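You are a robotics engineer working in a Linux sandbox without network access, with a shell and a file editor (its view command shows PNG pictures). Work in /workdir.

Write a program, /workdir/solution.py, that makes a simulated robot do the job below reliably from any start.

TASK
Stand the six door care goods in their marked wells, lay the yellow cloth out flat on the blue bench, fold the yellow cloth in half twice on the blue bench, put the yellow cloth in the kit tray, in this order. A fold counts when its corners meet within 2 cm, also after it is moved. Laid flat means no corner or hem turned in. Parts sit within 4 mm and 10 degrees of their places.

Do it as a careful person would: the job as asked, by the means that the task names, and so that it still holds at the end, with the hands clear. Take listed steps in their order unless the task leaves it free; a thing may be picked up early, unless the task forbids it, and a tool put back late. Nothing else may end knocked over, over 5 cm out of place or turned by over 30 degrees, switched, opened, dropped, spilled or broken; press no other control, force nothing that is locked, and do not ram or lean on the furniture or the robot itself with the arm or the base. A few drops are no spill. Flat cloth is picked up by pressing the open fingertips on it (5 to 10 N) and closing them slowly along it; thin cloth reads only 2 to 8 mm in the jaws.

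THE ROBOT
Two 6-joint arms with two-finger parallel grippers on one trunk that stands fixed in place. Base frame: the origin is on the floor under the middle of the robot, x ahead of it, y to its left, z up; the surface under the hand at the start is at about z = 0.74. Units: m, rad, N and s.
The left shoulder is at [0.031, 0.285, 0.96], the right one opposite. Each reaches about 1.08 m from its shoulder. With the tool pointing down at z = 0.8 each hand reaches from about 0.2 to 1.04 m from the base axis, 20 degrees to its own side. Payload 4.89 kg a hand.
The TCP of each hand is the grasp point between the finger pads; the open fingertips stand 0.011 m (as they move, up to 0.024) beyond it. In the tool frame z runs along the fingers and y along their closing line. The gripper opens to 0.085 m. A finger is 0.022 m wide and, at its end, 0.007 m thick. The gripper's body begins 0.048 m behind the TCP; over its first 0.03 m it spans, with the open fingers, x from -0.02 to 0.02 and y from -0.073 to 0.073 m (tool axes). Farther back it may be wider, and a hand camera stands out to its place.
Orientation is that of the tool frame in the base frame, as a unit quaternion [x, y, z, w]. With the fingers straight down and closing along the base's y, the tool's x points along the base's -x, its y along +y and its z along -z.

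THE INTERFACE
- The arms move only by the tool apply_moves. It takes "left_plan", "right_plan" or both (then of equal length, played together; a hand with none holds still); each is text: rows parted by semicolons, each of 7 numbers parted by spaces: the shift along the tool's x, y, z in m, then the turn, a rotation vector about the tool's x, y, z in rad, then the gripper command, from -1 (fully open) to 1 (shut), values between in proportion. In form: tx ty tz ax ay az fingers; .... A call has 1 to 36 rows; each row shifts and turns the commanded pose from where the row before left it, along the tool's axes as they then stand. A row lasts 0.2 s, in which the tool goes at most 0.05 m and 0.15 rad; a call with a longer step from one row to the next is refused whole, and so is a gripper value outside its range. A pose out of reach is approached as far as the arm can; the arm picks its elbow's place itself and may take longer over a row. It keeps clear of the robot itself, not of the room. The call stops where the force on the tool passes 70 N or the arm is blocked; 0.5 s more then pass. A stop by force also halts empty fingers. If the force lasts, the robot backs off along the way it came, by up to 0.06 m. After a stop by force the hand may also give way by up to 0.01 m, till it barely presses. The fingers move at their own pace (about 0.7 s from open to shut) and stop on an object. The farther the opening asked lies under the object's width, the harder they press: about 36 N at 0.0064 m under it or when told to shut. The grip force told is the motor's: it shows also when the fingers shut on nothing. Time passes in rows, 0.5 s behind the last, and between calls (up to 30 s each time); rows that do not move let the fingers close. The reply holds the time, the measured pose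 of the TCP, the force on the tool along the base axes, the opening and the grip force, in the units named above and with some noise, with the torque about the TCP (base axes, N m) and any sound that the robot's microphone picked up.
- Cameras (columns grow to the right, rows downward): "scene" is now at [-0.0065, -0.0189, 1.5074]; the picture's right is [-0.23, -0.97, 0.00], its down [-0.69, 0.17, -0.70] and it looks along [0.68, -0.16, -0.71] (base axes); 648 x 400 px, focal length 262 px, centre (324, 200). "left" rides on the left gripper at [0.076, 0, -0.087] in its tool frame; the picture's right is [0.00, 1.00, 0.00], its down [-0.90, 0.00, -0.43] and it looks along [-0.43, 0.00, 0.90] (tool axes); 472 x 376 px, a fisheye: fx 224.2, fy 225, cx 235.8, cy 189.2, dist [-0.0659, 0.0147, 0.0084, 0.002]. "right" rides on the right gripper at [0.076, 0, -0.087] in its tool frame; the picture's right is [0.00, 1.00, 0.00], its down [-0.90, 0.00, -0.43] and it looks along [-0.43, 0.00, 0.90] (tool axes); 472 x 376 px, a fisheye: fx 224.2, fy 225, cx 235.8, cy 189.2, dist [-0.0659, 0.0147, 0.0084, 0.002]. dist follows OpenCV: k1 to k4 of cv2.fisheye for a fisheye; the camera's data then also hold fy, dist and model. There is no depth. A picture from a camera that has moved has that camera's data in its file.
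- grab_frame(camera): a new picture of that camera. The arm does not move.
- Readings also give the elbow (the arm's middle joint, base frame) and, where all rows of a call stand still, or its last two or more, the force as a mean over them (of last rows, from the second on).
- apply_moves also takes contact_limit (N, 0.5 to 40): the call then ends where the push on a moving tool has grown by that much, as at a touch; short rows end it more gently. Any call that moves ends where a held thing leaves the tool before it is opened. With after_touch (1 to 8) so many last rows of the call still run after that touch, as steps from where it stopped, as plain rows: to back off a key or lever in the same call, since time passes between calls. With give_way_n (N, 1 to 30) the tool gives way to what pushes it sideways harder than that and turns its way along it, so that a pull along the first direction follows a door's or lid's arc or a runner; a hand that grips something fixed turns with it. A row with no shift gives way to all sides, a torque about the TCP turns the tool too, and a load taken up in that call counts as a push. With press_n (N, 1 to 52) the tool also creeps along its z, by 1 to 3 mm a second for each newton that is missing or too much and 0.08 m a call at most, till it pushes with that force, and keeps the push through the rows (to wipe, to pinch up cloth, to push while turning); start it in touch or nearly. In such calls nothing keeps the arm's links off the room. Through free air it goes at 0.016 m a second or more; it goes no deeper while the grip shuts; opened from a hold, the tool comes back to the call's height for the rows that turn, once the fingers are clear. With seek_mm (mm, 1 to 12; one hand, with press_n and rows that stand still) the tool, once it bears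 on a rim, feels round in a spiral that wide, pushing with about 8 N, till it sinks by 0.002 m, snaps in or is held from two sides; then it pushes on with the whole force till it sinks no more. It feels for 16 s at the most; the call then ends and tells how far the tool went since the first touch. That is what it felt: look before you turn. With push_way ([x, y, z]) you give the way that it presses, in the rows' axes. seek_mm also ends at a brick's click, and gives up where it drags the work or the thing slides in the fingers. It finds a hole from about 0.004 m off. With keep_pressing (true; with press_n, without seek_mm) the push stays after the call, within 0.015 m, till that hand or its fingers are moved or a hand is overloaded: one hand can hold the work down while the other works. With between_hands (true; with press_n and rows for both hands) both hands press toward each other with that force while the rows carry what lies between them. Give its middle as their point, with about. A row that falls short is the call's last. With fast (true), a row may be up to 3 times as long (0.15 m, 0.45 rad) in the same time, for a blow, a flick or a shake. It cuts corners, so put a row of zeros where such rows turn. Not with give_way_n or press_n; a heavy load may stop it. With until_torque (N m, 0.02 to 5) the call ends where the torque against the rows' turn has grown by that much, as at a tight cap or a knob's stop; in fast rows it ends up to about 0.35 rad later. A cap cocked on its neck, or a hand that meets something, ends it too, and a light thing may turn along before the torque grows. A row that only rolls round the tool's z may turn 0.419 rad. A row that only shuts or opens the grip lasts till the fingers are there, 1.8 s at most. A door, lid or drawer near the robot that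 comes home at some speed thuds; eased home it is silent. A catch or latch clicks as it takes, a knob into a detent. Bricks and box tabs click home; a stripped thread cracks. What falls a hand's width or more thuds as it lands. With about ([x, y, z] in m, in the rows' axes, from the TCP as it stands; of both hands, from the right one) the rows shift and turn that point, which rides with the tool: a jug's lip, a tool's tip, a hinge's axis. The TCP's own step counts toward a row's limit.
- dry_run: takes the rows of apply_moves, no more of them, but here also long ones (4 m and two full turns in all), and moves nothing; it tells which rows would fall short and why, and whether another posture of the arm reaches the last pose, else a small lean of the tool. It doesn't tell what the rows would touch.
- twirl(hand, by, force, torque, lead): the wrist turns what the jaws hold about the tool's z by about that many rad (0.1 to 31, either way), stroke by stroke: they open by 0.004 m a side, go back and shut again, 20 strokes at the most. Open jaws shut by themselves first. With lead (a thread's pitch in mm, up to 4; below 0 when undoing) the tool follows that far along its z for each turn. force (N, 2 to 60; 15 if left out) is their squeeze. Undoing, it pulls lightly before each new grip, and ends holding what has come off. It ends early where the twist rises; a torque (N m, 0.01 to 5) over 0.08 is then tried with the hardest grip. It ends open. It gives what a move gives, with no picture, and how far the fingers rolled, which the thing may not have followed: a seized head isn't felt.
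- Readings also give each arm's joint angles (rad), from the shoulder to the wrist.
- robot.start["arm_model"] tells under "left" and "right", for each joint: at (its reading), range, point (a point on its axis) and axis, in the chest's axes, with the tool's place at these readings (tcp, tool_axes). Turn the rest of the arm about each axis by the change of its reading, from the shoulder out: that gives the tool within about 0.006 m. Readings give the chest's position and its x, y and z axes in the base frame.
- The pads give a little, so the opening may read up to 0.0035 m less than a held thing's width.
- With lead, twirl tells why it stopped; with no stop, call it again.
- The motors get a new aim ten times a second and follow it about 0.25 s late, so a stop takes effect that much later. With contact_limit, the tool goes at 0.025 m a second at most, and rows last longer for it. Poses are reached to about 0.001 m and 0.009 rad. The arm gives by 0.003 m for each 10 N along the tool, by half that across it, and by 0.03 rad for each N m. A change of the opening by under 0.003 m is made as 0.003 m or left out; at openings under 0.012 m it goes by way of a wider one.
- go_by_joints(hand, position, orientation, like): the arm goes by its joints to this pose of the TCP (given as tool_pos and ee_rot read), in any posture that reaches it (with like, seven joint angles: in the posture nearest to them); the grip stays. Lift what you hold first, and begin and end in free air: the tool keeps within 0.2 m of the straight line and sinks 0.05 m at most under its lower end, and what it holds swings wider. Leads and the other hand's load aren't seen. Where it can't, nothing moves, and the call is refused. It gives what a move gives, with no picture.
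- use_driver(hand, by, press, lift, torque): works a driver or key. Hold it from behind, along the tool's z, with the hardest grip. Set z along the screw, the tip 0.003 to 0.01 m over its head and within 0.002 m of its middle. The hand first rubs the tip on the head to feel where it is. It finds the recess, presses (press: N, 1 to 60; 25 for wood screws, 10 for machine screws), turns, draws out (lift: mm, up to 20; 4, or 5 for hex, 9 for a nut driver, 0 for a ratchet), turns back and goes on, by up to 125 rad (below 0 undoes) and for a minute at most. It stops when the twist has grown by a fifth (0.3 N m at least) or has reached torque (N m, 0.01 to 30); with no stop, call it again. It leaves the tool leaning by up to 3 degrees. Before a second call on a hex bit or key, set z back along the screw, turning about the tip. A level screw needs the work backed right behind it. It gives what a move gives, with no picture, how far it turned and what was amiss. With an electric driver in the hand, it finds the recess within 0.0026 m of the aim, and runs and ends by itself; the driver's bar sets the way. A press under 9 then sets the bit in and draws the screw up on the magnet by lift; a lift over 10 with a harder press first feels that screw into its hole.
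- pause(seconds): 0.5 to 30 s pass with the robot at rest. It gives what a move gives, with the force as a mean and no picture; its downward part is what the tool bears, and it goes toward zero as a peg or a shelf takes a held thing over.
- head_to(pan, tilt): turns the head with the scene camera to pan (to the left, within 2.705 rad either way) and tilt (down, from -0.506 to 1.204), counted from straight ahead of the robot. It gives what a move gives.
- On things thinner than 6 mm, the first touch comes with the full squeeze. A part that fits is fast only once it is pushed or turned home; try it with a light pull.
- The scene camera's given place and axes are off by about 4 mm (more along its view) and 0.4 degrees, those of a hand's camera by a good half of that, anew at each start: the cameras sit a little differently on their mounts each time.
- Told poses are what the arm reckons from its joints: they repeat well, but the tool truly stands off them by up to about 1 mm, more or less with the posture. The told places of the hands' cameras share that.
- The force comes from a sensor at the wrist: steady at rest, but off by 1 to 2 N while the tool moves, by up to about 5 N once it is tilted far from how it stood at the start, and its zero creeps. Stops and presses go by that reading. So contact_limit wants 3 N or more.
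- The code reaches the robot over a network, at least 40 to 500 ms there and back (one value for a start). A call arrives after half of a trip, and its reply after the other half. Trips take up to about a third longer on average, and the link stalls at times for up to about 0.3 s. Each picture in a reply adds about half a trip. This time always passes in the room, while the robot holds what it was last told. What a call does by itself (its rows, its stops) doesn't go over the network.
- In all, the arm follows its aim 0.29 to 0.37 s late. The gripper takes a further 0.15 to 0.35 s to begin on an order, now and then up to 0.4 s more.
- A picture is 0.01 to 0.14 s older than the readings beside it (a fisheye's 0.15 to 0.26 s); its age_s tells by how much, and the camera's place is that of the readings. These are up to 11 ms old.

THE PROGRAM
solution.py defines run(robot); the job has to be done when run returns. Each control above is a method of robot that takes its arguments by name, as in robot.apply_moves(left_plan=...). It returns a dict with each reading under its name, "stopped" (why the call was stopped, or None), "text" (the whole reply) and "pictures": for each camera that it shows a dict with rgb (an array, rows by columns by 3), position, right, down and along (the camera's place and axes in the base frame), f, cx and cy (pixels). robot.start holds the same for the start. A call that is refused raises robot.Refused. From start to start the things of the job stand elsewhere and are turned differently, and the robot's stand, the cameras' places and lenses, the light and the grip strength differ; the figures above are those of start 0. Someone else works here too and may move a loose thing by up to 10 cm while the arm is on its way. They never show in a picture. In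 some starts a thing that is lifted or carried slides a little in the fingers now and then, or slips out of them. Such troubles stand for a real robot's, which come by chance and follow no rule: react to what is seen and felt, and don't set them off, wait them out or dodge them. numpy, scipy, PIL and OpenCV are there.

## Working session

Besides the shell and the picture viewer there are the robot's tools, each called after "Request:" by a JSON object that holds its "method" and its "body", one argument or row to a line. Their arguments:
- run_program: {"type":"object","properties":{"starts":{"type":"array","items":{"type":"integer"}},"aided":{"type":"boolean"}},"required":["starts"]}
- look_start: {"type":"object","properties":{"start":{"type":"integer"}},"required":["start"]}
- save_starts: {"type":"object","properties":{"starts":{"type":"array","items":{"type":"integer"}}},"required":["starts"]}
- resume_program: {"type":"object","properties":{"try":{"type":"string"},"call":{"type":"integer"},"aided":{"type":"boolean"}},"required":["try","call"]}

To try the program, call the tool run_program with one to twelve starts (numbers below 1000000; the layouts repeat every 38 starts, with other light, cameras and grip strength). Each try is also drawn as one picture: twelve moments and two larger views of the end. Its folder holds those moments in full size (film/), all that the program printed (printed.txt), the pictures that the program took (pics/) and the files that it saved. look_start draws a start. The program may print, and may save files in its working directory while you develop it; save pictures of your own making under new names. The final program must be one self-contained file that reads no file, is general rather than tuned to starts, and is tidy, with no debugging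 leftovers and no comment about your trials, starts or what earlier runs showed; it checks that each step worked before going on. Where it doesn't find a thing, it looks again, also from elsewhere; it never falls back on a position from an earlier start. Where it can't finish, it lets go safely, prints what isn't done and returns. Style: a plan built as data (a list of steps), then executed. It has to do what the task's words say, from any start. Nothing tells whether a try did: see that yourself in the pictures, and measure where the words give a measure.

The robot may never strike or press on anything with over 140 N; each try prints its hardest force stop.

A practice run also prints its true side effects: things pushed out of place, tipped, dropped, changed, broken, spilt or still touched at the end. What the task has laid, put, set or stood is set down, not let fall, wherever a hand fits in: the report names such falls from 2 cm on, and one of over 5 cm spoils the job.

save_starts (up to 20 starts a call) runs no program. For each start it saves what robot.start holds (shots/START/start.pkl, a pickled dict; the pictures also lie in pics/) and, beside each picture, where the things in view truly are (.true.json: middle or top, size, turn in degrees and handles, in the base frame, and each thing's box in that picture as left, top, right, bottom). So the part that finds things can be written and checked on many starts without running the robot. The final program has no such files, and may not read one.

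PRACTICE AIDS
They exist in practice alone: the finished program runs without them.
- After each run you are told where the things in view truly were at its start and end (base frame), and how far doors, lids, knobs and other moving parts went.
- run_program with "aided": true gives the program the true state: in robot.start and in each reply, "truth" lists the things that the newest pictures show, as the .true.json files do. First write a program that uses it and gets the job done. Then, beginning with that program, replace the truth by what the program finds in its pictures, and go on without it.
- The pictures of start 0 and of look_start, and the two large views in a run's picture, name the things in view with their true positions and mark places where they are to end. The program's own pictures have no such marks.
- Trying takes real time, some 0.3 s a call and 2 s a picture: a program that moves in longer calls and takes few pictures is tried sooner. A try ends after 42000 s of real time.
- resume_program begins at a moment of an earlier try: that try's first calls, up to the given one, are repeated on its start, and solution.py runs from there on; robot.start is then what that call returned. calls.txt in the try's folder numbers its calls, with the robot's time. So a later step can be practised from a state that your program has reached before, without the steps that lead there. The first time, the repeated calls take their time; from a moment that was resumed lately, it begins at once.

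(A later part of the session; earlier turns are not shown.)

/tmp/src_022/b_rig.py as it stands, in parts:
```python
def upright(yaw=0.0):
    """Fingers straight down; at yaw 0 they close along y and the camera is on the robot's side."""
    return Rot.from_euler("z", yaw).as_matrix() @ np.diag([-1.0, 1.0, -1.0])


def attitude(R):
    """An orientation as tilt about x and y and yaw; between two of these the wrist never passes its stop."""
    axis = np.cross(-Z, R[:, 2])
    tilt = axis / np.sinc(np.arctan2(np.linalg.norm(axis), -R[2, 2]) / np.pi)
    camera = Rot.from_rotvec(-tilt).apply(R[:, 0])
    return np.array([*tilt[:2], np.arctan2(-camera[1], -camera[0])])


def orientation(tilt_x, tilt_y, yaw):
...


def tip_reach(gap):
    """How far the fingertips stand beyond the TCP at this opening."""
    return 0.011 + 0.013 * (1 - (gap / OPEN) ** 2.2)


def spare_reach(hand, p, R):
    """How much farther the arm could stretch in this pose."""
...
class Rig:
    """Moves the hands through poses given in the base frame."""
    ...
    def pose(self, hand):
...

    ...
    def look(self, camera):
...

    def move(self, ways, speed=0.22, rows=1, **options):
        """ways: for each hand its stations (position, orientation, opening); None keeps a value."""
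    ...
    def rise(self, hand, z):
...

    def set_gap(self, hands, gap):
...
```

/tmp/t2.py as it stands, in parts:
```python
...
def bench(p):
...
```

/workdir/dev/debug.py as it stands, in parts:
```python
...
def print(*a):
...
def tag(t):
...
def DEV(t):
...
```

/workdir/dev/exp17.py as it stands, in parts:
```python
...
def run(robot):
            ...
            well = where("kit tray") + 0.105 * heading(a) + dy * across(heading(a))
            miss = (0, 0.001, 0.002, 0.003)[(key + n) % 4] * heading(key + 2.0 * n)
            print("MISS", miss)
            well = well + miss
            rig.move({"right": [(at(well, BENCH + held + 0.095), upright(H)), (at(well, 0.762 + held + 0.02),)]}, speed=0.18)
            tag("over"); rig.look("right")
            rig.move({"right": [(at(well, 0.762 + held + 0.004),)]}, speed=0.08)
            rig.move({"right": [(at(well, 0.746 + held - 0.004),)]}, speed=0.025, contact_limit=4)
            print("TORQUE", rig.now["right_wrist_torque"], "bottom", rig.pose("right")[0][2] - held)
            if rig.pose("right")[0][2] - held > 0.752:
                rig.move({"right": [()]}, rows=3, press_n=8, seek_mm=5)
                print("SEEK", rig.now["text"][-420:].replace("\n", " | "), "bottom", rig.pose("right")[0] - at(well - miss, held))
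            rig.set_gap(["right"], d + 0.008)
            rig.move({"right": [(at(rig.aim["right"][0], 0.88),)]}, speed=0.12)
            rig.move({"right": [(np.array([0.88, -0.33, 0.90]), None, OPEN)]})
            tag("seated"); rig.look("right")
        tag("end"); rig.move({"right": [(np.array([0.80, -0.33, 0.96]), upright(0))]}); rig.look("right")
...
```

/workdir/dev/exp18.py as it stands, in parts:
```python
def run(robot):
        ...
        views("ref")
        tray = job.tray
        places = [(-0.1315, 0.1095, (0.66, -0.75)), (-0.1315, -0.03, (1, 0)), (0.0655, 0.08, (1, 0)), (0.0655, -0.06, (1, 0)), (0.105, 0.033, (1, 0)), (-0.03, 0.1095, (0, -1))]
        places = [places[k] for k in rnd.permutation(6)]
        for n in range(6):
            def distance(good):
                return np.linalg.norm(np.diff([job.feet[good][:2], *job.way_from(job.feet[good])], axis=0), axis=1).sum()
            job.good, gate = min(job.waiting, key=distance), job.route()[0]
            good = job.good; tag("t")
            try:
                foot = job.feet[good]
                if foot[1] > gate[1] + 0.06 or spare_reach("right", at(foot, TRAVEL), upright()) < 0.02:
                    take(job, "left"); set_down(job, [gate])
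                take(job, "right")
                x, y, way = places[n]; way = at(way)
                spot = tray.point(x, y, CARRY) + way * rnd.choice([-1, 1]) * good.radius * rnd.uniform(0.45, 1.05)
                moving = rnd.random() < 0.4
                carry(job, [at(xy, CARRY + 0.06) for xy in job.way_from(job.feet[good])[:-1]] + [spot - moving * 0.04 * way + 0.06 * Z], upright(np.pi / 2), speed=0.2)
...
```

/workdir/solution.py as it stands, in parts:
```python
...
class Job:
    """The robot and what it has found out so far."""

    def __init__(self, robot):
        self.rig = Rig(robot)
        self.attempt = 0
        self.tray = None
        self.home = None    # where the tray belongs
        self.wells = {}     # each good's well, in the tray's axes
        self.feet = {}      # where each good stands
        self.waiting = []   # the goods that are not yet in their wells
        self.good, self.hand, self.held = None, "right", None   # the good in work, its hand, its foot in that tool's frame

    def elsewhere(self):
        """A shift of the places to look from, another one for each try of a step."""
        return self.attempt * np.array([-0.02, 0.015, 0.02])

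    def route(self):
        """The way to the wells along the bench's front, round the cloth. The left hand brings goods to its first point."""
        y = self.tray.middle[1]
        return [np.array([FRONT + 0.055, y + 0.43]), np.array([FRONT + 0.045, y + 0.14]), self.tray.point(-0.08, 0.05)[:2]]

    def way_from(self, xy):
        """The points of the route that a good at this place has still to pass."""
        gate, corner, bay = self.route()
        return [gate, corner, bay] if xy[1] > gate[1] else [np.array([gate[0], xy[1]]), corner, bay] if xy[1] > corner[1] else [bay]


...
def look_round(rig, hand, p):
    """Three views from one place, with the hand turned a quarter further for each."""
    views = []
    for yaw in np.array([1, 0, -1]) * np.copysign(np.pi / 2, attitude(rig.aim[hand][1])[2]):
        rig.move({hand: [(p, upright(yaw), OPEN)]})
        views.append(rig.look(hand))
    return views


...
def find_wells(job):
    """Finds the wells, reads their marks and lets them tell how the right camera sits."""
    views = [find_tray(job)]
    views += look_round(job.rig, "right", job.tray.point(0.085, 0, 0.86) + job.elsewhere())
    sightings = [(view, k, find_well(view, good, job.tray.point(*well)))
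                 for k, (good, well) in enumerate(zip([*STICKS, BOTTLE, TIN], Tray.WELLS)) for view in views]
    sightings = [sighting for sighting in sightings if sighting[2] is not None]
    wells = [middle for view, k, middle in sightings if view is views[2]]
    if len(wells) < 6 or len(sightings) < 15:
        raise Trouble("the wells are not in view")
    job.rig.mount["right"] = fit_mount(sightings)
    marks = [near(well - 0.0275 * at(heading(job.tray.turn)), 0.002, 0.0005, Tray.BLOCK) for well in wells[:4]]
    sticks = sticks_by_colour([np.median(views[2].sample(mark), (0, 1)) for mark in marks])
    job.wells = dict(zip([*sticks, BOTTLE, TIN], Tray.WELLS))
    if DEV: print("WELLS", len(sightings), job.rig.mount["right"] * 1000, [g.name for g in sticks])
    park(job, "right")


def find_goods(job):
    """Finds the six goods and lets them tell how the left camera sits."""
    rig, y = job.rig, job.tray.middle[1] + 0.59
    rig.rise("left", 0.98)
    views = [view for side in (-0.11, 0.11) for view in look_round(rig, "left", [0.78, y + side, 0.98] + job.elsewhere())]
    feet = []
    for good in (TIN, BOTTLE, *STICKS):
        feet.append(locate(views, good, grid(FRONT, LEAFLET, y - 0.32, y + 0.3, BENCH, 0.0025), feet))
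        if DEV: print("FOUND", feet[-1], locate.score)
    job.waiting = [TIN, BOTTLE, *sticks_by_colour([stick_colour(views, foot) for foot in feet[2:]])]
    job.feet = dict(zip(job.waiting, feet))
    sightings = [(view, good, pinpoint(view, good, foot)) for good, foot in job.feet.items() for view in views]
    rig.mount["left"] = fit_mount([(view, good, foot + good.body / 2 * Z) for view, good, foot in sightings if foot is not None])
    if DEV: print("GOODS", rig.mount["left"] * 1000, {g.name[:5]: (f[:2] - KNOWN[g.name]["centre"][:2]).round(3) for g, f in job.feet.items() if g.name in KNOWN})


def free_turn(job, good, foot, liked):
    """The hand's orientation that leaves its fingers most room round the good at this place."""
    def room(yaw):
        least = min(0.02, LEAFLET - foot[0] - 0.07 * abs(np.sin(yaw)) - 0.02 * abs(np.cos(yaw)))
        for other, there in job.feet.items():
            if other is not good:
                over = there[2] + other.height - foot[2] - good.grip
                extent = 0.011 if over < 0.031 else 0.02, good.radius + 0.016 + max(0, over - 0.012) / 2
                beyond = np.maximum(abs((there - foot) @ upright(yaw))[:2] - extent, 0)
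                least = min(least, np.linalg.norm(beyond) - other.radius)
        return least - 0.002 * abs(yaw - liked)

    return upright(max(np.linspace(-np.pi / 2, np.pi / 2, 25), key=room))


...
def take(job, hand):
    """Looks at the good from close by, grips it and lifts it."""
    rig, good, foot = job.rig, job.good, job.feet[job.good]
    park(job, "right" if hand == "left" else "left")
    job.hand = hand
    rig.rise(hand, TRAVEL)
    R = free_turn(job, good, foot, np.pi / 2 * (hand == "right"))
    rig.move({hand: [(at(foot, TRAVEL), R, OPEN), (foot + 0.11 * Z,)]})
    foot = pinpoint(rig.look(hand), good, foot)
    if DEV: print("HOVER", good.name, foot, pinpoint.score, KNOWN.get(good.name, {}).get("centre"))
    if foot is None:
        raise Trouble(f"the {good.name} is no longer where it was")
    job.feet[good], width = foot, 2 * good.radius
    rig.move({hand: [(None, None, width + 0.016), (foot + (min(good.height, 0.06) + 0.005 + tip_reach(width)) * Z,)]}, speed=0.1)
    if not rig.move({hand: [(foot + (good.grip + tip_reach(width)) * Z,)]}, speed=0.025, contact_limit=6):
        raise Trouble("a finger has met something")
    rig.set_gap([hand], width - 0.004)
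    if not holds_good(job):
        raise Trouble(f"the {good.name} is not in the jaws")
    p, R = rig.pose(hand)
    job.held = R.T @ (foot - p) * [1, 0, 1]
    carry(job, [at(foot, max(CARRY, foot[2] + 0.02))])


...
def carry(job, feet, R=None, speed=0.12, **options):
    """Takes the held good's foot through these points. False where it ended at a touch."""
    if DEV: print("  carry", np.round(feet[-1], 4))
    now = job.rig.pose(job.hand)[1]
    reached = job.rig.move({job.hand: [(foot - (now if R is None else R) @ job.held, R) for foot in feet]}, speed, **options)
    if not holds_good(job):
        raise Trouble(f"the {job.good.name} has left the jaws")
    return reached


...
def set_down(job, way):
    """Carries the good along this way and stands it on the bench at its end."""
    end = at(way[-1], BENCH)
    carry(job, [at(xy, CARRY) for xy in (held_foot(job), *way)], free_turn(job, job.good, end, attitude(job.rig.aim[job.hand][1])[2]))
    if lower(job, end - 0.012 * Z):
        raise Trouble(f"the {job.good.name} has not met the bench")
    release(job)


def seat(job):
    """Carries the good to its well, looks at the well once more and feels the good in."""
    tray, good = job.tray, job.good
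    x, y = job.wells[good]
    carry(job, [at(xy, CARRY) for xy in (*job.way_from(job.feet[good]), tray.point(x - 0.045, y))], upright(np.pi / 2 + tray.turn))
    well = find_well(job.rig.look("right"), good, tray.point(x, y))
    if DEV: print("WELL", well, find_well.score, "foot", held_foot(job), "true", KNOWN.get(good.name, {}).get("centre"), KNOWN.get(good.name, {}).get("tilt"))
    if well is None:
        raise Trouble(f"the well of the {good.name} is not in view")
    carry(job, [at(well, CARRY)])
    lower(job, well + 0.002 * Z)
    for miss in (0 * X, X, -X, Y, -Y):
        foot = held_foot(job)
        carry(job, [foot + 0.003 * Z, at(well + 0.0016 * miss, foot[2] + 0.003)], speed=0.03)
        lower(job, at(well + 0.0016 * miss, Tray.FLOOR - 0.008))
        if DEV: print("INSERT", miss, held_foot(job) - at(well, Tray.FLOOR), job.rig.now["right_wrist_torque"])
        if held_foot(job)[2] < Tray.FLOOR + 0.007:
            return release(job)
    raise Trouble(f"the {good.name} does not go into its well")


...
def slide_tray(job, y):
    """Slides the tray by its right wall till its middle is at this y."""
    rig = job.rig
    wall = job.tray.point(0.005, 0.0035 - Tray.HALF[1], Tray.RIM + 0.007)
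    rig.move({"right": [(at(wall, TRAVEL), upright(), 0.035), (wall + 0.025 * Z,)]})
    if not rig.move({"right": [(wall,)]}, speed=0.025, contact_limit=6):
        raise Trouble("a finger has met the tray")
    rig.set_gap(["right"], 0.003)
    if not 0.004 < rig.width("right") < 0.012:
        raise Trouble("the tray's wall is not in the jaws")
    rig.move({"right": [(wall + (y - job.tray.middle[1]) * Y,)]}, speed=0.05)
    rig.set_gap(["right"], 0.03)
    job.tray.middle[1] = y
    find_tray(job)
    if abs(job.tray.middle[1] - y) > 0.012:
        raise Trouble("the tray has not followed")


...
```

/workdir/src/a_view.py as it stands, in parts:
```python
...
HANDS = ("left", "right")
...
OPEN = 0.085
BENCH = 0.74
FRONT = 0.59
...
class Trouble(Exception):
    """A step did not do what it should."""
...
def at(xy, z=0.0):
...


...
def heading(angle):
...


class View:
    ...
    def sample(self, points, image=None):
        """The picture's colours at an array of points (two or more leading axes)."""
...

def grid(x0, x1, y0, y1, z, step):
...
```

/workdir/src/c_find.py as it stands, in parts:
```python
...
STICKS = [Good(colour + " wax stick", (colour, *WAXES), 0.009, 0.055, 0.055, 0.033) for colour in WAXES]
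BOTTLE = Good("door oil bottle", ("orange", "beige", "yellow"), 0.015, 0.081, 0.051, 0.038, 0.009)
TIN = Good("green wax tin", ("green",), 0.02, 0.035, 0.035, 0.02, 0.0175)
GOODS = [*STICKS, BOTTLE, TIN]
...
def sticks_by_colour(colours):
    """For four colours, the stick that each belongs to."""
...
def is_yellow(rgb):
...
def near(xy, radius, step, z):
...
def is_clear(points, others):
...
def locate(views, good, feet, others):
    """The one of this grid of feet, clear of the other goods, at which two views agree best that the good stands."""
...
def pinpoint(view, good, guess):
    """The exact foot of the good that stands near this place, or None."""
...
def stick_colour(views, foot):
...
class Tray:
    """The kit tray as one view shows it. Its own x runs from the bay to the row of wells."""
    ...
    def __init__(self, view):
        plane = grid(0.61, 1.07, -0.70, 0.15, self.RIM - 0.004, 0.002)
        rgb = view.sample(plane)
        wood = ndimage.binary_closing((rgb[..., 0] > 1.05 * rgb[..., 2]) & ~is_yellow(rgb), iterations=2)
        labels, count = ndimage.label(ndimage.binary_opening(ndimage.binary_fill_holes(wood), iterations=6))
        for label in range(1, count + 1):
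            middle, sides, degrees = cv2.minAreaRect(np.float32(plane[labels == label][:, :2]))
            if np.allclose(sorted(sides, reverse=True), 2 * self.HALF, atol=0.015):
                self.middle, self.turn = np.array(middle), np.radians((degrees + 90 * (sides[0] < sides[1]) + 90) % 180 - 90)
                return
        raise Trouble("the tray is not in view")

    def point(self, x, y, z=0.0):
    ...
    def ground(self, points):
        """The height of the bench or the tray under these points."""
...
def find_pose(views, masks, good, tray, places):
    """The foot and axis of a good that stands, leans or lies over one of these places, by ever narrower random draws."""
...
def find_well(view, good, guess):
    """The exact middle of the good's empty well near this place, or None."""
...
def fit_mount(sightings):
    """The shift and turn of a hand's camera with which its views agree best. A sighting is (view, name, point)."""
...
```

```bash
cd /workdir && cp -r src /tmp/src_023 && cat > src/d_goods.py <<'E'


CARRY = BENCH + 0.048   # the height of a carried good's foot
TRAVEL = 0.93           # the height at which an empty hand clears the goods
AISLE = FRONT + 0.04    # goods go along the bench's front at this x
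LEAFLET = 0.9           # the leaflet leans behind this x


class Job:
    """The robot and what it has found out so far."""

    def __init__(self, robot):
        self.rig = Rig(robot)
        self.attempt = 0
        self.tray = None
        self.aside = 0.0        # how far the tray has been slid from its place
        self.wells = {}         # each good's well, in the tray's axes
        self.feet = {}          # where each good stands
        self.waiting = []       # the goods that are not yet in their wells
        self.good, self.hand, self.held = None, "right", None   # the good in work, its hand, its foot in that tool's frame
        self.before = []        # views of the tray without the good in work
        self.lane = None        # the y at which the cloth is worked on
        self.cloth, self.shape = None, "loose"

    def elsewhere(self):
        """A shift of the places to look from, another one for each try of a step."""
        return self.attempt % 4 * np.array([-0.02, 0.015, 0.02])

    def gate(self):
        """Where the left hand, which cannot reach the wells, leaves goods for the right one."""
        return np.array([AISLE + 0.01, self.tray.middle[1] + 0.43])

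    def hand_for(self, p):
        return "left" if p[1] > self.gate()[1] + 0.06 or spare_reach("right", at(p, TRAVEL), upright()) < 0.02 else "right"

    def way_from(self, p):
        """The way to the tray's bay: along the bench's front, round the cloth, and squarely over the near wall."""
        (x, y), gate = self.tray.middle, self.gate()
        entry = np.clip(p[1], y - 0.06, y + 0.06)
        way = [gate if p[1] > gate[1] else (AISLE, p[1]), (AISLE, entry), (x - 0.06, entry)]
        return way[2:] if p[0] > x - 0.14 and p[1] < y + 0.135 else way

    def others(self):
        return {good: foot for good, foot in self.feet.items() if good is not self.good}


def park(job, hand):
    job.rig.rise(hand, TRAVEL)
    place, (p, R) = (0.60, job.tray.middle[1] + 0.75) if hand == "left" else (0.75, job.tray.middle[1]), job.rig.aim[hand]
    if np.linalg.norm(p[:2] - place) > 0.01:
        job.rig.move({hand: [(at(place, 0.98), upright(attitude(R)[2]))]})


def look_round(rig, hand, p):
    """Three views from one place, with the hand turned a quarter further for each."""
    views, order = [], 1 if attitude(rig.aim[hand][1])[2] < 0 else -1
    for yaw in (-np.pi / 2, 0, np.pi / 2)[::order]:
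        rig.move({hand: [(p, upright(yaw), OPEN)]})
        views.append(rig.look(hand))
    return views[::order]


def look_into_tray(job):
    job.rig.rise("right", TRAVEL)
    return look_round(job.rig, "right", job.tray.point(0.02, 0, 0.96))


def find_tray(job):
    job.rig.rise("right", TRAVEL)
    for y in (job.tray.middle[1] if job.tray else -0.3, -0.42, -0.18):
        job.rig.move({"right": [(np.array([0.80, y, 0.98]), upright(), OPEN)]})
        view = job.rig.look("right")
        with suppress(Trouble):
            job.tray = Tray(view)
            if DEV: print("TRAY", job.tray.middle, np.degrees(job.tray.turn))
            return view
    raise Trouble("the tray is not in view")


def find_wells(job):
    """Finds the wells, reads their marks and lets them tell how the right camera sits."""
    views = [find_tray(job)]
    views += look_round(job.rig, "right", job.tray.point(0.085, 0, 0.86) + job.elsewhere())
    sightings = [(view, k, find_well(view, good, job.tray.point(*well)))
                 for k, (good, well) in enumerate(zip(GOODS, Tray.WELLS)) for view in views]
    sightings = [sighting for sighting in sightings if sighting[2] is not None]
    wells = [middle for view, k, middle in sightings if view is views[2]]
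    if len(wells) < 6 or len(sightings) < 15:
        raise Trouble("the wells are not in view")
    job.rig.mount["right"] = fit_mount(sightings)
    marks = [near(well - 0.0275 * at(heading(job.tray.turn)), 0.002, 0.0005, Tray.BLOCK) for well in wells[:4]]
    sticks = sticks_by_colour([np.median(views[2].sample(mark), (0, 1)) for mark in marks])
    job.wells = dict(zip([*sticks, BOTTLE, TIN], Tray.WELLS))
    if DEV: print("WELLS", len(sightings), job.rig.mount["right"] * 1000, [g.name for g in sticks])
    park(job, "right")


def find_goods(job):
    """Finds the six goods and lets them tell how the left camera sits."""
    rig, y = job.rig, job.tray.middle[1] + 0.59
    rig.rise("left", 0.98)
    views = [view for side in (-0.11, 0.11) for view in look_round(rig, "left", [0.78, y + side, 0.98] + job.elsewhere())]
    feet = []
    for good in (TIN, BOTTLE, *STICKS):
        feet.append(locate(views, good, grid(FRONT, LEAFLET, y - 0.32, y + 0.3, BENCH, 0.0025), feet))
        if DEV: print("FOUND", feet[-1], locate.score)
    job.waiting = [TIN, BOTTLE, *sticks_by_colour([stick_colour(views, foot) for foot in feet[2:]])]
    job.feet = dict(zip(job.waiting, feet))
    sightings = [(view, good, pinpoint(view, good, foot)) for good, foot in job.feet.items() for view in views]
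    rig.mount["left"] = fit_mount([(view, good, foot + good.body / 2 * Z) for view, good, foot in sightings if foot is not None])
    if DEV: print("GOODS", rig.mount["left"] * 1000, {g.name[:5]: (f[:2] - KNOWN[g.name]["centre"][:2]).round(3) for g, f in job.feet.items() if g.name in KNOWN})


def free_turn(job, foot, liked):
    """The hand's orientation that leaves its fingers most room round the good at this place."""
    def room(yaw):
        least = min(0.02, LEAFLET - foot[0] - 0.07 * abs(np.sin(yaw)) - 0.02 * abs(np.cos(yaw)))
        for other, there in job.others().items():
            over = there[2] + other.height - foot[2] - job.good.grip
            extent = 0.011 if over < 0.031 else 0.02, job.good.radius + 0.016 + max(0, over - 0.012) / 2
            beyond = np.maximum(abs((there - foot) @ upright(yaw))[:2] - extent, 0)
            least = min(least, np.linalg.norm(beyond) - other.radius)
        return least - 0.002 * abs(yaw - liked)

    return upright(max(np.linspace(-np.pi / 2, np.pi / 2, 25), key=room))


def holds_good(job):
    return job.rig.gap[job.hand] < 2 * job.good.radius and abs(job.rig.width(job.hand) - 2 * job.good.radius) < 0.0022


def held_foot(job):
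    p, R = job.rig.pose(job.hand)
    return p + R @ job.held


def reach_over(job, hand, p, R):
    park(job, "right" if hand == "left" else "left")
    job.hand = hand
    job.rig.rise(hand, TRAVEL)
    job.rig.move({hand: [(at(p, TRAVEL), R, OPEN), (p + 0.11 * Z,)]})


def grip(job, foot, tips, depth):
    """Feels down the last depth to this point with the open fingertips and shuts them on the good."""
    rig, hand, width = job.rig, job.hand, 2 * job.good.radius
    goal = tips + tip_reach(width) * Z
    rig.move({hand: [(None, None, width + 0.016), (goal + (depth + 0.005) * Z,)]}, speed=0.1)
    if not rig.move({hand: [(goal,)]}, speed=0.025, contact_limit=6):
        if rig.aim[hand][0][2] > goal[2] + 0.006:
            raise Trouble("a finger has met something")
        rig.move({hand: [(rig.aim[hand][0] + 0.004 * Z,)]})
    rig.set_gap([hand], width - 0.004)
    if not holds_good(job):
        raise Trouble(f"the {job.good.name} is not in the jaws")
    p, R = rig.pose(hand)
    job.held = R.T @ (foot - p) * [1, 0, 1]


def take(job, hand):
    """Looks at the standing good from close by and grips it."""
    good, foot = job.good, job.feet[job.good]
    reach_over(job, hand, foot, free_turn(job, foot, np.pi / 2 * (hand == "right")))
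    foot = pinpoint(job.rig.look(hand), good, foot)
    if DEV: print("HOVER", good.name, foot, pinpoint.score, KNOWN.get(good.name, {}).get("centre"))
    if foot is None:
        raise Trouble(f"the {good.name} is no longer where it was")
    job.feet[good] = foot
    grip(job, foot, foot + good.grip * Z, min(good.height, 0.06) - good.grip)


def carry(job, feet, R=None, speed=0.12, **options):
    """Takes the held good's foot through these points. False where it ended at a touch."""
    if DEV: print("  carry", np.round(feet[-1], 4))
    now = job.rig.pose(job.hand)[1]
    reached = job.rig.move({job.hand: [(foot - (now if R is None else R) @ job.held, R) for foot in feet]}, speed, **options)
    if not holds_good(job):
        raise Trouble(f"the {job.good.name} has left the jaws")
    return reached


def bring(job, way, R, bulk=0.0):
    """Lifts the good just clear of the tray and of the goods by this way and carries it along. One that lies has more bulk."""
    foot = held_foot(job)
    path = np.concatenate([np.linspace(a, b, 50) for a, b in zip([foot[:2], *way], way)])
    tops = [there[2] + other.height + 0.008 for other, there in job.others().items()
            if np.linalg.norm(path - there[:2], axis=1).min() < other.radius + job.good.radius + 0.014 + 3 * bulk]
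    height = max(CARRY, foot[2] + 0.012 - bulk, *tops) + bulk
    carry(job, [at(foot, height)])
    carry(job, [at(xy, height) for xy in way], R)


def lower(job, foot):
    return carry(job, [foot], speed=0.025, contact_limit=4)


def release(job):
    rig, hand, foot = job.rig, job.hand, held_foot(job)
    job.feet[job.good], job.held = at(foot, job.tray.ground(foot)), None
    rig.set_gap([hand], 2 * job.good.radius + 0.01)
    p, R = rig.aim[hand]
    rig.move({hand: [(p - 0.04 * R[:, 2],), (at(p - 0.04 * R[:, 2], TRAVEL),)]})


def set_down(job):
    if lower(job, at(held_foot(job), BENCH - 0.012)):
        raise Trouble(f"the {job.good.name} has not met the bench")
    release(job)


def leave_at_gate(job, *way):
    bring(job, [*way, job.gate()], free_turn(job, at(job.gate(), BENCH), attitude(job.rig.aim[job.hand][1])[2]))
    set_down(job)


def seat(job):
    """Carries the good to its well, looks at the well once more and feels the good in."""
    tray, good = job.tray, job.good
    x, y = job.wells[good]
    bring(job, [*job.way_from(job.feet[good]), tray.point(x - 0.065, y)[:2]], upright(np.pi / 2 + tray.turn))
    well = find_well(job.rig.look("right"), good, tray.point(x, y))
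    if DEV: print("WELL", well, find_well.score, "foot", held_foot(job), "true", KNOWN.get(good.name, {}).get("centre"), KNOWN.get(good.name, {}).get("tilt"))
    if well is None:
        raise Trouble(f"the well of the {good.name} is not in view")
    well = well - 0.001 * X
    carry(job, [at(well, CARRY)])
    lower(job, well + 0.002 * Z)
    for miss in (0 * X, -X, X, Y, -Y):
        foot = held_foot(job)
        carry(job, [foot + 0.003 * Z, at(well + 0.0016 * miss, foot[2] + 0.003)], speed=0.03)
        lower(job, at(well + 0.0016 * miss, Tray.FLOOR - 0.008))
        if DEV: print("INSERT", miss, held_foot(job) - at(well, Tray.FLOOR), job.rig.now["right_wrist_torque"])
        if held_foot(job)[2] < Tray.FLOOR + 0.007:
            return release(job)
    raise Trouble(f"the {good.name} does not go into its well")


def stand_next_good(job):
    """Stands the good that is foremost on the way in its well, so that none is carried over another."""
    def distance(good):
        return np.linalg.norm(np.diff([job.feet[good][:2], *job.way_from(job.feet[good])], axis=0), axis=1).sum()

    if not job.attempt or not job.before:
        job.good, job.before = min(job.waiting, key=distance), []
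        if DEV: tag("ref")
        job.before = look_into_tray(job)
    if DEV: tag(job.good.name.split()[0])
    if job.hand_for(job.feet[job.good]) == "left":
        take(job, "left")
        leave_at_gate(job)
    take(job, "right")
    seat(job)
    job.waiting.remove(job.good)


def search_tray(job):
    views, y = look_into_tray(job), job.tray.middle[1]
    places = grid(FRONT, 1.0, y - 0.17, y + 0.24, Tray.RIM, 0.003).reshape(-1, 3)
    return find_pose(views, [*map(changed, job.before, views)], job.good, job.tray, places)


def search_bench(job, xy):
    hand = job.hand_for(xy)
    park(job, "right" if hand == "left" else "left")
    views = look_round(job.rig, hand, at(xy, 0.95) + job.elsewhere())
    places = near(xy, 0.18, 0.003, BENCH + 0.025).reshape(-1, 3)
    places = places[is_clear(places, job.others().values()) & (job.tray.ground(places) == BENCH) & (places[:, 0] < LEAFLET + 0.02)]
    return find_pose(views, [~is_yellow(view.rgb) for view in views], job.good, job.tray, places)


def search(job, lost):
    """The foot and axis of the good in work, looked for where it was lost and then all along the bench."""
    y = job.tray.middle[1]
    spots = sorted(((0.74, y + offset) for offset in (-0.22, 0, 0.24, 0.46, 0.68)), key=lambda xy: abs(xy[1] - lost[1]))
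    for xy in [(min(lost[0], 0.8), lost[1])] * int(lost[1] > y + 0.15) + spots:
        with suppress(Trouble):
            return search_tray(job) if xy[1] == y else search_bench(job, xy)
    raise Trouble(f"the {job.good.name} is not found")


def stand_up(job, foot, axis):
    """Takes a fallen good across its axis and tips it upright at the bench's front, where the hand may lie level."""
    good, tilt = job.good, min(np.arccos(axis[2]), np.pi / 2)
    tips = foot + good.grip * axis - min(0.008, good.radius - 0.003) * Z
    reach_over(job, job.hand_for(tips), tips, upright(np.clip(np.arctan2(axis[1], axis[0]), -2.7, 2.7)))
    grip(job, foot, tips, good.radius + 0.012)
    place = np.array([AISLE, np.clip(foot[1], job.tray.middle[1] + 0.17, job.gate()[1])])
    bring(job, [(AISLE, min(foot[1], place[1])), place], upright(), bulk=good.radius)
    carry(job, [held_foot(job)], orientation(0, -tilt, 0))
    set_down(job)
    job.rig.move({job.hand: [(at(place, TRAVEL), upright())]})


def regain_good(job):
    """After a mishap: a good that is still held is put back on the bench. Then it is looked for, and stood up if need be."""
    good, tray = job.good, job.tray
    if job.held is not None and holds_good(job):
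        leave_at_gate(job, (AISLE, min(held_foot(job)[1], job.gate()[1])))
        find_tray(job)
    elif job.held is not None:
        stop = held_foot(job)
        job.feet[good], job.held = stop + np.clip(job.feet[good] - stop, -0.03, 0.03), None
    job.rig.set_gap([job.hand], 2 * good.radius + 0.016)
    for hand in HANDS:
        park(job, hand)
    foot, axis = search(job, job.feet[good])
    if DEV: print("REFOUND", foot + axis * good.height / 2, axis, find_pose.score, KNOWN.get(good.name))
    top = foot + good.height * axis
    fell_back = abs(axis[2]) < 0.2 and (top - foot)[:2] @ (job.feet[good] - (foot + top) / 2)[:2] > 0
    if good is not BOTTLE and (axis[2] < -0.2 or fell_back):
        foot, axis = top, -axis
    job.feet[good] = foot
    if axis[2] < 0.95:
        if DEV: tag("standup")
        stand_up(job, foot, axis)


def slide_tray(job, aside):
    """Slides the tray by its right wall till it is so far to the right of its place."""
    rig = job.rig
    find_tray(job)
    shift, start = job.aside - aside, job.tray.middle[1]
    if abs(shift) < 0.005:
        return
    wall = job.tray.point(0.005, 0.0035 - Tray.HALF[1], Tray.RIM + 0.007)
    rig.move({"right": [(at(wall, TRAVEL), upright(), 0.035), (wall + 0.025 * Z,)]})
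    if not rig.move({"right": [(wall,)]}, speed=0.025, contact_limit=6):
        raise Trouble("a finger has met the tray")
    rig.set_gap(["right"], 0.003)
    if not 0.004 < rig.width("right") < 0.012:
        raise Trouble("the tray's wall is not in the jaws")
    try:
        rig.move({"right": [(wall + shift * Y,)]}, speed=0.05)
    finally:
        job.aside -= rig.aim["right"][0][1] - wall[1]
    rig.set_gap(["right"], 0.03)
    job.tray.middle[1] += shift
    find_tray(job)
    if abs(job.tray.middle[1] - start - shift) > 0.012:
        raise Trouble("the tray has not followed")


def make_room(job):
    slide_tray(job, 0.1)
    job.lane = job.tray.middle[1] + 0.34


def put_tray_back(job):
    slide_tray(job, 0.0)


def let_go_of_tray(job):
    job.rig.set_gap(["right"], 0.035)
E
```

```text
(no output)
```

```bash
cd /workdir && grep -h "^TRAY" runs/022_start{15,18,20,28}/log.txt; python - <<'E'
import re
p='src/d_goods.py'; s=open(p).read()
s=s.replace("        self.aside = 0.0        # how far the tray has been slid from its place\n","        self.home = None        # the tray's y before it was slid\n")
a=s.index("def slide_tray"); b=s.index("def make_room")
s=s[:a]+'''def slide_tray(job, aside):
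    """Slides the tray by its right wall till it is so far to the right of its place."""
    rig = job.rig
    find_tray(job)
    home = job.tray.middle[1] if job.home is None else job.home
    shift = home - aside - job.tray.middle[1]
    if abs(shift) < 0.012:
        return
    wall = job.tray.point(0.005, 0.0035 - Tray.HALF[1], Tray.RIM + 0.007)
    rig.move({"right": [(at(wall, TRAVEL), upright(), 0.035), (wall + 0.025 * Z,)]})
    if not rig.move({"right": [(wall,)]}, speed=0.025, contact_limit=6):
        raise Trouble("a finger has met the tray")
    rig.set_gap(["right"], 0.003)
    if not 0.004 < rig.width("right") < 0.012:
        raise Trouble("the tray's wall is not in the jaws")
    job.home = home
    rig.move({"right": [(wall + shift * Y,)]}, speed=0.05)
    rig.set_gap(["right"], 0.03)
    job.tray.middle[1] += shift
    find_tray(job)
    if abs(home - aside - job.tray.middle[1]) > 0.012:
        raise Trouble("the tray has not followed")


'''+s[b:]
s=s.replace("job.good.radius + 0.014 + 3 * bulk]\n    height = max(CARRY, foot[2] + 0.012 - bulk, *tops) + bulk","job.good.radius + 0.014 + 4 * bulk]\n    height = max(CARRY, foot[2], *tops) + bulk")
s=s.replace("grip(job, foot, tips, good.radius + 0.012)","grip(job, foot, tips, 0.03)")
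s=s.replace("    good, tray = job.good, job.tray\n    if job.held is not None and","    good = job.good\n    if job.held is not None and")
open(p,'w').write(s)
E
```

```text
TRAY [ 0.792 -0.329] 0.0
TRAY [ 0.798 -0.329] 0.0
TRAY [ 0.7977 -0.4277] 0.9548431634902954
TRAY [ 0.7984 -0.4274] 1.1457648277282715
TRAY [ 0.8   -0.328] 0.0
TRAY [ 0.796 -0.23 ] 0.0
TRAY [ 0.799 -0.23 ] 0.0
TRAY [ 0.797 -0.33 ] 0.0
TRAY [ 0.797 -0.33 ] 0.0
TRAY [ 0.798 -0.232] 0.0
TRAY [ 0.79  -0.332] 0.0
TRAY [ 0.798 -0.331] 0.0
TRAY [ 0.7973 -0.4303] 0.5787353515625
TRAY [ 0.7959 -0.4305] 0.7957134246826172
TRAY [ 0.798 -0.33 ] 0.0
TRAY [ 0.796 -0.282] 0.0
TRAY [ 0.8   -0.281] 0.0
TRAY [ 0.798 -0.381] 0.0
TRAY [ 0.7983 -0.3809] 0.5968195199966431
TRAY [ 0.799 -0.28 ] 0.0
```

```bash
cd /workdir && cat > /tmp/t31.py <<'E'
import sys,re,glob; import numpy as np
np.set_printoptions(precision=3,suppress=True,linewidth=200)
for run in sys.argv[1].split(','):
  for d in sorted(glob.glob(f'/workdir/runs/{run}_start*')):
    tag=None
    for l in open(d+'/log.txt'):
        if l.startswith('=='): tag=l.split()[1]
        m=re.match(r'CLOTH (\S+) (\[\[.*\]\]) (\S+) (\S+)',l)
        if m: op=float(m[4]); top=float(m[3])
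        if l.startswith('OUTLINE'):
            n=np.array(re.findall(r'-?\d+\.\d*(?:e-?\d+)?',l),float)
            if re.match(sys.argv[2],tag) and float(sys.argv[3])<n[0]<float(sys.argv[4]): print(d.split('/')[-1][:11].ljust(11),tag.ljust(6),op,top,'area',n[0],'len',(n[1:5]*1000).round(0),'blunt',(n[5:9]*1000).round(0),'waves',(n[9:13]*1000).round(0))
E
python /tmp/t31.py 019,020 'r\d' 0.93 1.2; python /tmp/t31.py 020 'fold|end' 0 1.2
```

```text
019_start10 r2     0.99 0.746 area 1.021 len [296. 294. 296. 291.] blunt [8. 3. 1. 3.] waves [1. 4. 1. 4.]
019_start12 r2     0.99 0.75 area 1.01 len [294. 296. 294. 287.] blunt [10.  4.  0.  4.] waves [2. 2. 1. 2.]
019_start13 r2     0.99 0.749 area 1.0 len [292. 291. 294. 289.] blunt [8. 3. 1. 9.] waves [1. 3. 1. 3.]
019_start2  r2     0.99 0.745 area 1.029 len [296. 297. 297. 291.] blunt [5. 3. 1. 5.] waves [1. 2. 2. 2.]
019_start21 r2     0.99 0.752 area 1.006 len [294. 294. 290. 290.] blunt [ 5.  4.  0. 10.] waves [2. 2. 1. 1.]
019_start27 r2     0.98 0.751 area 1.014 len [295. 295. 294. 287.] blunt [6. 2. 1. 2.] waves [2. 3. 1. 3.]
019_start31 r2     0.99 0.749 area 1.034 len [297. 296. 299. 292.] blunt [4. 4. 1. 5.] waves [1. 3. 1. 3.]
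019_start34 r2     0.97 0.751 area 1.02 len [296. 296. 297. 289.] blunt [4. 2. 0. 8.] waves [3. 3. 2. 3.]
019_start36 r4     0.98 0.751 area 1.032 len [297. 296. 297. 294.] blunt [8. 3. 0. 4.] waves [2. 3. 2. 3.]
019_start4  r4     0.99 0.749 area 1.028 len [295. 296. 298. 292.] blunt [8. 0. 2. 4.] waves [2. 4. 1. 4.]
019_start5  r2     0.98 0.751 area 0.989 len [289. 291. 293. 286.] blunt [6. 2. 1. 8.] waves [1. 5. 1. 4.]
019_start8  r2     0.98 0.748 area 1.024 len [295. 297. 296. 291.] blunt [3. 2. 0. 5.] waves [1. 2. 1. 2.]
020_start11 r2     0.98 0.747 area 1.015 len [295. 296. 294. 287.] blunt [3. 3. 1. 2.] waves [1. 2. 1. 1.]
020_start13 r2     1.0 0.75 area 0.996 len [292. 292. 292. 286.] blunt [6. 2. 1. 1.] waves [2. 2. 1. 2.]
020_start14 r2     1.0 0.747 area 1.005 len [296. 293. 292. 287.] blunt [7. 3. 0. 4.] waves [1. 2. 2. 5.]
020_start16 r2     0.99 0.752 area 1.002 len [297. 295. 291. 283.] blunt [5. 4. 1. 4.] waves [1. 2. 2. 6.]
020_start16 r3     1.0 0.745 area 1.014 len [295. 291. 292. 293.] blunt [4. 2. 0. 1.] waves [2. 2. 1. 1.]
020_start2  r3     0.99 0.755 area 1.022 len [298. 293. 292. 295.] blunt [ 3.  0. 11.  3.] waves [2. 4. 1. 2.]
020_start21 r2     0.99 0.753 area 1.011 len [292. 294. 294. 290.] blunt [6. 3. 1. 9.] waves [2. 3. 2. 2.]
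020_start27 r2     0.98 0.751 area 1.005 len [292. 295. 293. 287.] blunt [7. 4. 0. 4.] waves [2. 2. 1. 2.]
020_start3  r2     0.97 0.765 area 0.98 len [288. 293. 291. 285.] blunt [6. 3. 3. 5.] waves [7. 3. 2. 4.]
020_start3  r3     1.0 0.754 area 0.994 len [290. 290. 291. 290.] blunt [5. 3. 0. 3.] waves [2. 1. 1. 1.]
020_start6  r2     0.99 0.748 area 1.034 len [297. 297. 296. 293.] blunt [4. 3. 1. 3.] waves [1. 2. 1. 1.]
020_start7  r2     0.99 0.746 area 1.005 len [294. 293. 294. 287.] blunt [6. 2. 0. 2.] waves [1. 3. 2. 4.]
020_start9  r3     0.99 0.748 area 1.008 len [293. 295. 292. 288.] blunt [4. 1. 1. 6.] waves [1. 2. 1. 2.]
020_start11 fold1  0.51 0.747 area 0.51 len [146. 296. 146. 293.] blunt [2. 3. 2. 2.] waves [1. 1. 1. 1.]
020_start11 fold1t 0.5 0.749 area 0.513 len [295. 147. 295. 147.] blunt [2. 2. 2. 2.] waves [0. 1. 1. 1.]
020_start11 fold2  0.26 0.758 area 0.267 len [152. 149. 151. 148.] blunt [0. 1. 2. 5.] waves [3. 1. 1. 1.]
020_start11 end    0.26 0.763 area 0.246 len [145. 144. 140. 144.] blunt [2. 0. 1. 1.] waves [6. 1. 1. 4.]
020_start13 fold1  0.51 0.748 area 0.503 len [146. 294. 145. 289.] blunt [2. 5. 3. 0.] waves [1. 2. 1. 1.]
020_start13 fold1t 0.5 0.751 area 0.499 len [297. 142. 286. 149.] blunt [5. 5. 2. 2.] waves [2. 1. 1. 1.]
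020_start13 fold2  0.27 0.755 area 0.263 len [152. 145. 147. 151.] blunt [6. 2. 3. 2.] waves [5. 1. 1. 1.]
020_start13 end    0.25 0.771 area 0.244 len [135. 146. 150. 140.] blunt [ 2.  1.  4. 10.] waves [11.  1.  8.  3.]
020_start14 fold1  0.51 0.749 area 0.505 len [146. 293. 145. 293.] blunt [4. 2. 1. 2.] waves [1. 1. 1. 1.]
020_start14 fold1t 0.52 0.751 area 0.511 len [295. 149. 291. 146.] blunt [3. 3. 3. 2.] waves [1. 3. 1. 1.]
020_start14 fold2  0.27 0.755 area 0.262 len [150. 149. 150. 144.] blunt [1. 0. 3. 3.] waves [3. 1. 1. 0.]
020_start14 end    0.25 0.76 area 0.231 len [137. 144. 137. 137.] blunt [1. 1. 2. 1.] waves [5. 1. 1. 2.]
020_start16 fold1  0.5 0.745 area 0.507 len [147. 295. 143. 293.] blunt [2. 2. 2. 2.] waves [3. 2. 1. 4.]
020_start16 fold1  0.46 0.746 area 0.425 len [126. 295. 118. 291.] blunt [5. 3. 3. 1.] waves [2. 2. 1. 6.]
020_start2  fold1  0.5 0.753 area 0.513 len [146. 298. 144. 296.] blunt [3. 1. 3. 0.] waves [5. 1. 1. 2.]
020_start2  fold1t 0.49 0.768 area 0.511 len [300. 146. 291. 147.] blunt [5. 1. 5. 2.] waves [3. 4. 4. 2.]
020_start2  fold2  0.26 0.759 area 0.269 len [155. 150. 150. 147.] blunt [2. 2. 2. 1.] waves [4. 1. 1. 1.]
020_start2  end    0.24 0.768 area 0.232 len [146. 148. 123. 142.] blunt [2. 1. 3. 1.] waves [2. 2. 1. 4.]
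020_start21 fold1  0.5 0.749 area 0.507 len [146. 294. 146. 294.] blunt [4. 4. 0. 2.] waves [1. 1. 2. 1.]
020_start21 fold1t 0.53 0.749 area 0.511 len [296. 147. 291. 147.] blunt [3. 2. 2. 3.] waves [1. 2. 1. 1.]
020_start21 fold2  0.27 0.755 area 0.268 len [153. 146. 149. 154.] blunt [9. 1. 4. 3.] waves [5. 1. 1. 1.]
020_start21 end    0.27 0.764 area 0.246 len [138. 146. 143. 150.] blunt [ 1.  0.  2. 13.] waves [ 2.  2. 11.  2.]
020_start27 fold1  0.51 0.749 area 0.507 len [146. 295. 145. 294.] blunt [4. 1. 1. 2.] waves [2. 1. 2. 2.]
020_start27 fold1t 0.5 0.75 area 0.512 len [296. 148. 294. 146.] blunt [3. 2. 2. 4.] waves [1. 3. 1. 1.]
020_start27 fold2  0.27 0.756 area 0.266 len [154. 149. 150. 145.] blunt [2. 1. 2. 3.] waves [5. 1. 1. 1.]
020_start27 end    0.25 0.762 area 0.246 len [147. 146. 140. 141.] blunt [2. 1. 2. 3.] waves [4. 1. 2. 3.]
020_start3  fold1  0.51 0.747 area 0.496 len [144. 292. 144. 290.] blunt [3. 3. 3. 1.] waves [2. 2. 1. 1.]
020_start3  fold1  0.47 0.746 area 0.437 len [113. 292. 141. 289.] blunt [0. 3. 3. 5.] waves [2. 2. 1. 5.]
020_start6  fold1  0.5 0.747 area 0.521 len [147. 300. 147. 300.] blunt [5. 3. 3. 2.] waves [2. 1. 1. 1.]
020_start6  fold1t 0.53 0.749 area 0.524 len [299. 148. 298. 149.] blunt [3. 4. 2. 4.] waves [1. 1. 1. 1.]
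020_start6  fold2  0.26 0.756 area 0.273 len [154. 152. 154. 147.] blunt [1. 2. 3. 2.] waves [4. 1. 1. 1.]
020_start6  end    0.26 0.761 area 0.257 len [149. 149. 145. 144.] blunt [2. 1. 3. 2.] waves [4. 1. 1. 4.]
020_start7  fold1  0.52 0.749 area 0.509 len [146. 296. 146. 294.] blunt [6. 2. 1. 1.] waves [1. 1. 1. 1.]
020_start7  fold1t 0.45 0.771 area 0.478 len [286. 140. 289. 143.] blunt [24.  3.  1.  4.] waves [12.  1.  4.  2.]
020_start7  fold2  0.33 0.779 area 0.346 len [150. 186. 158. 192.] blunt [10.  6.  3. 27.] waves [13.  5. 25. 70.]
020_start7  end    0.26 0.805 area 0.273 len [186. 485. 524. 158.] blunt [ 20.  96. 207. 130.] waves [48. 16. 50. 58.]
020_start9  fold1  0.5 0.748 area 0.504 len [145. 294. 144. 293.] blunt [4. 2. 4. 1.] waves [3. 2. 1. 2.]
020_start9  fold1t 0.49 0.751 area 0.504 len [296. 144. 289. 148.] blunt [3. 4. 4. 3.] waves [2. 5. 1. 1.]
020_start9  fold2  0.26 0.754 area 0.258 len [147. 148. 147. 146.] blunt [2. 0. 2. 2.] waves [4. 1. 1. 1.]
020_start9  end    0.25 0.76 area 0.235 len [140. 143. 135. 142.] blunt [4. 0. 2. 2.] waves [5. 1. 2. 4.]
```

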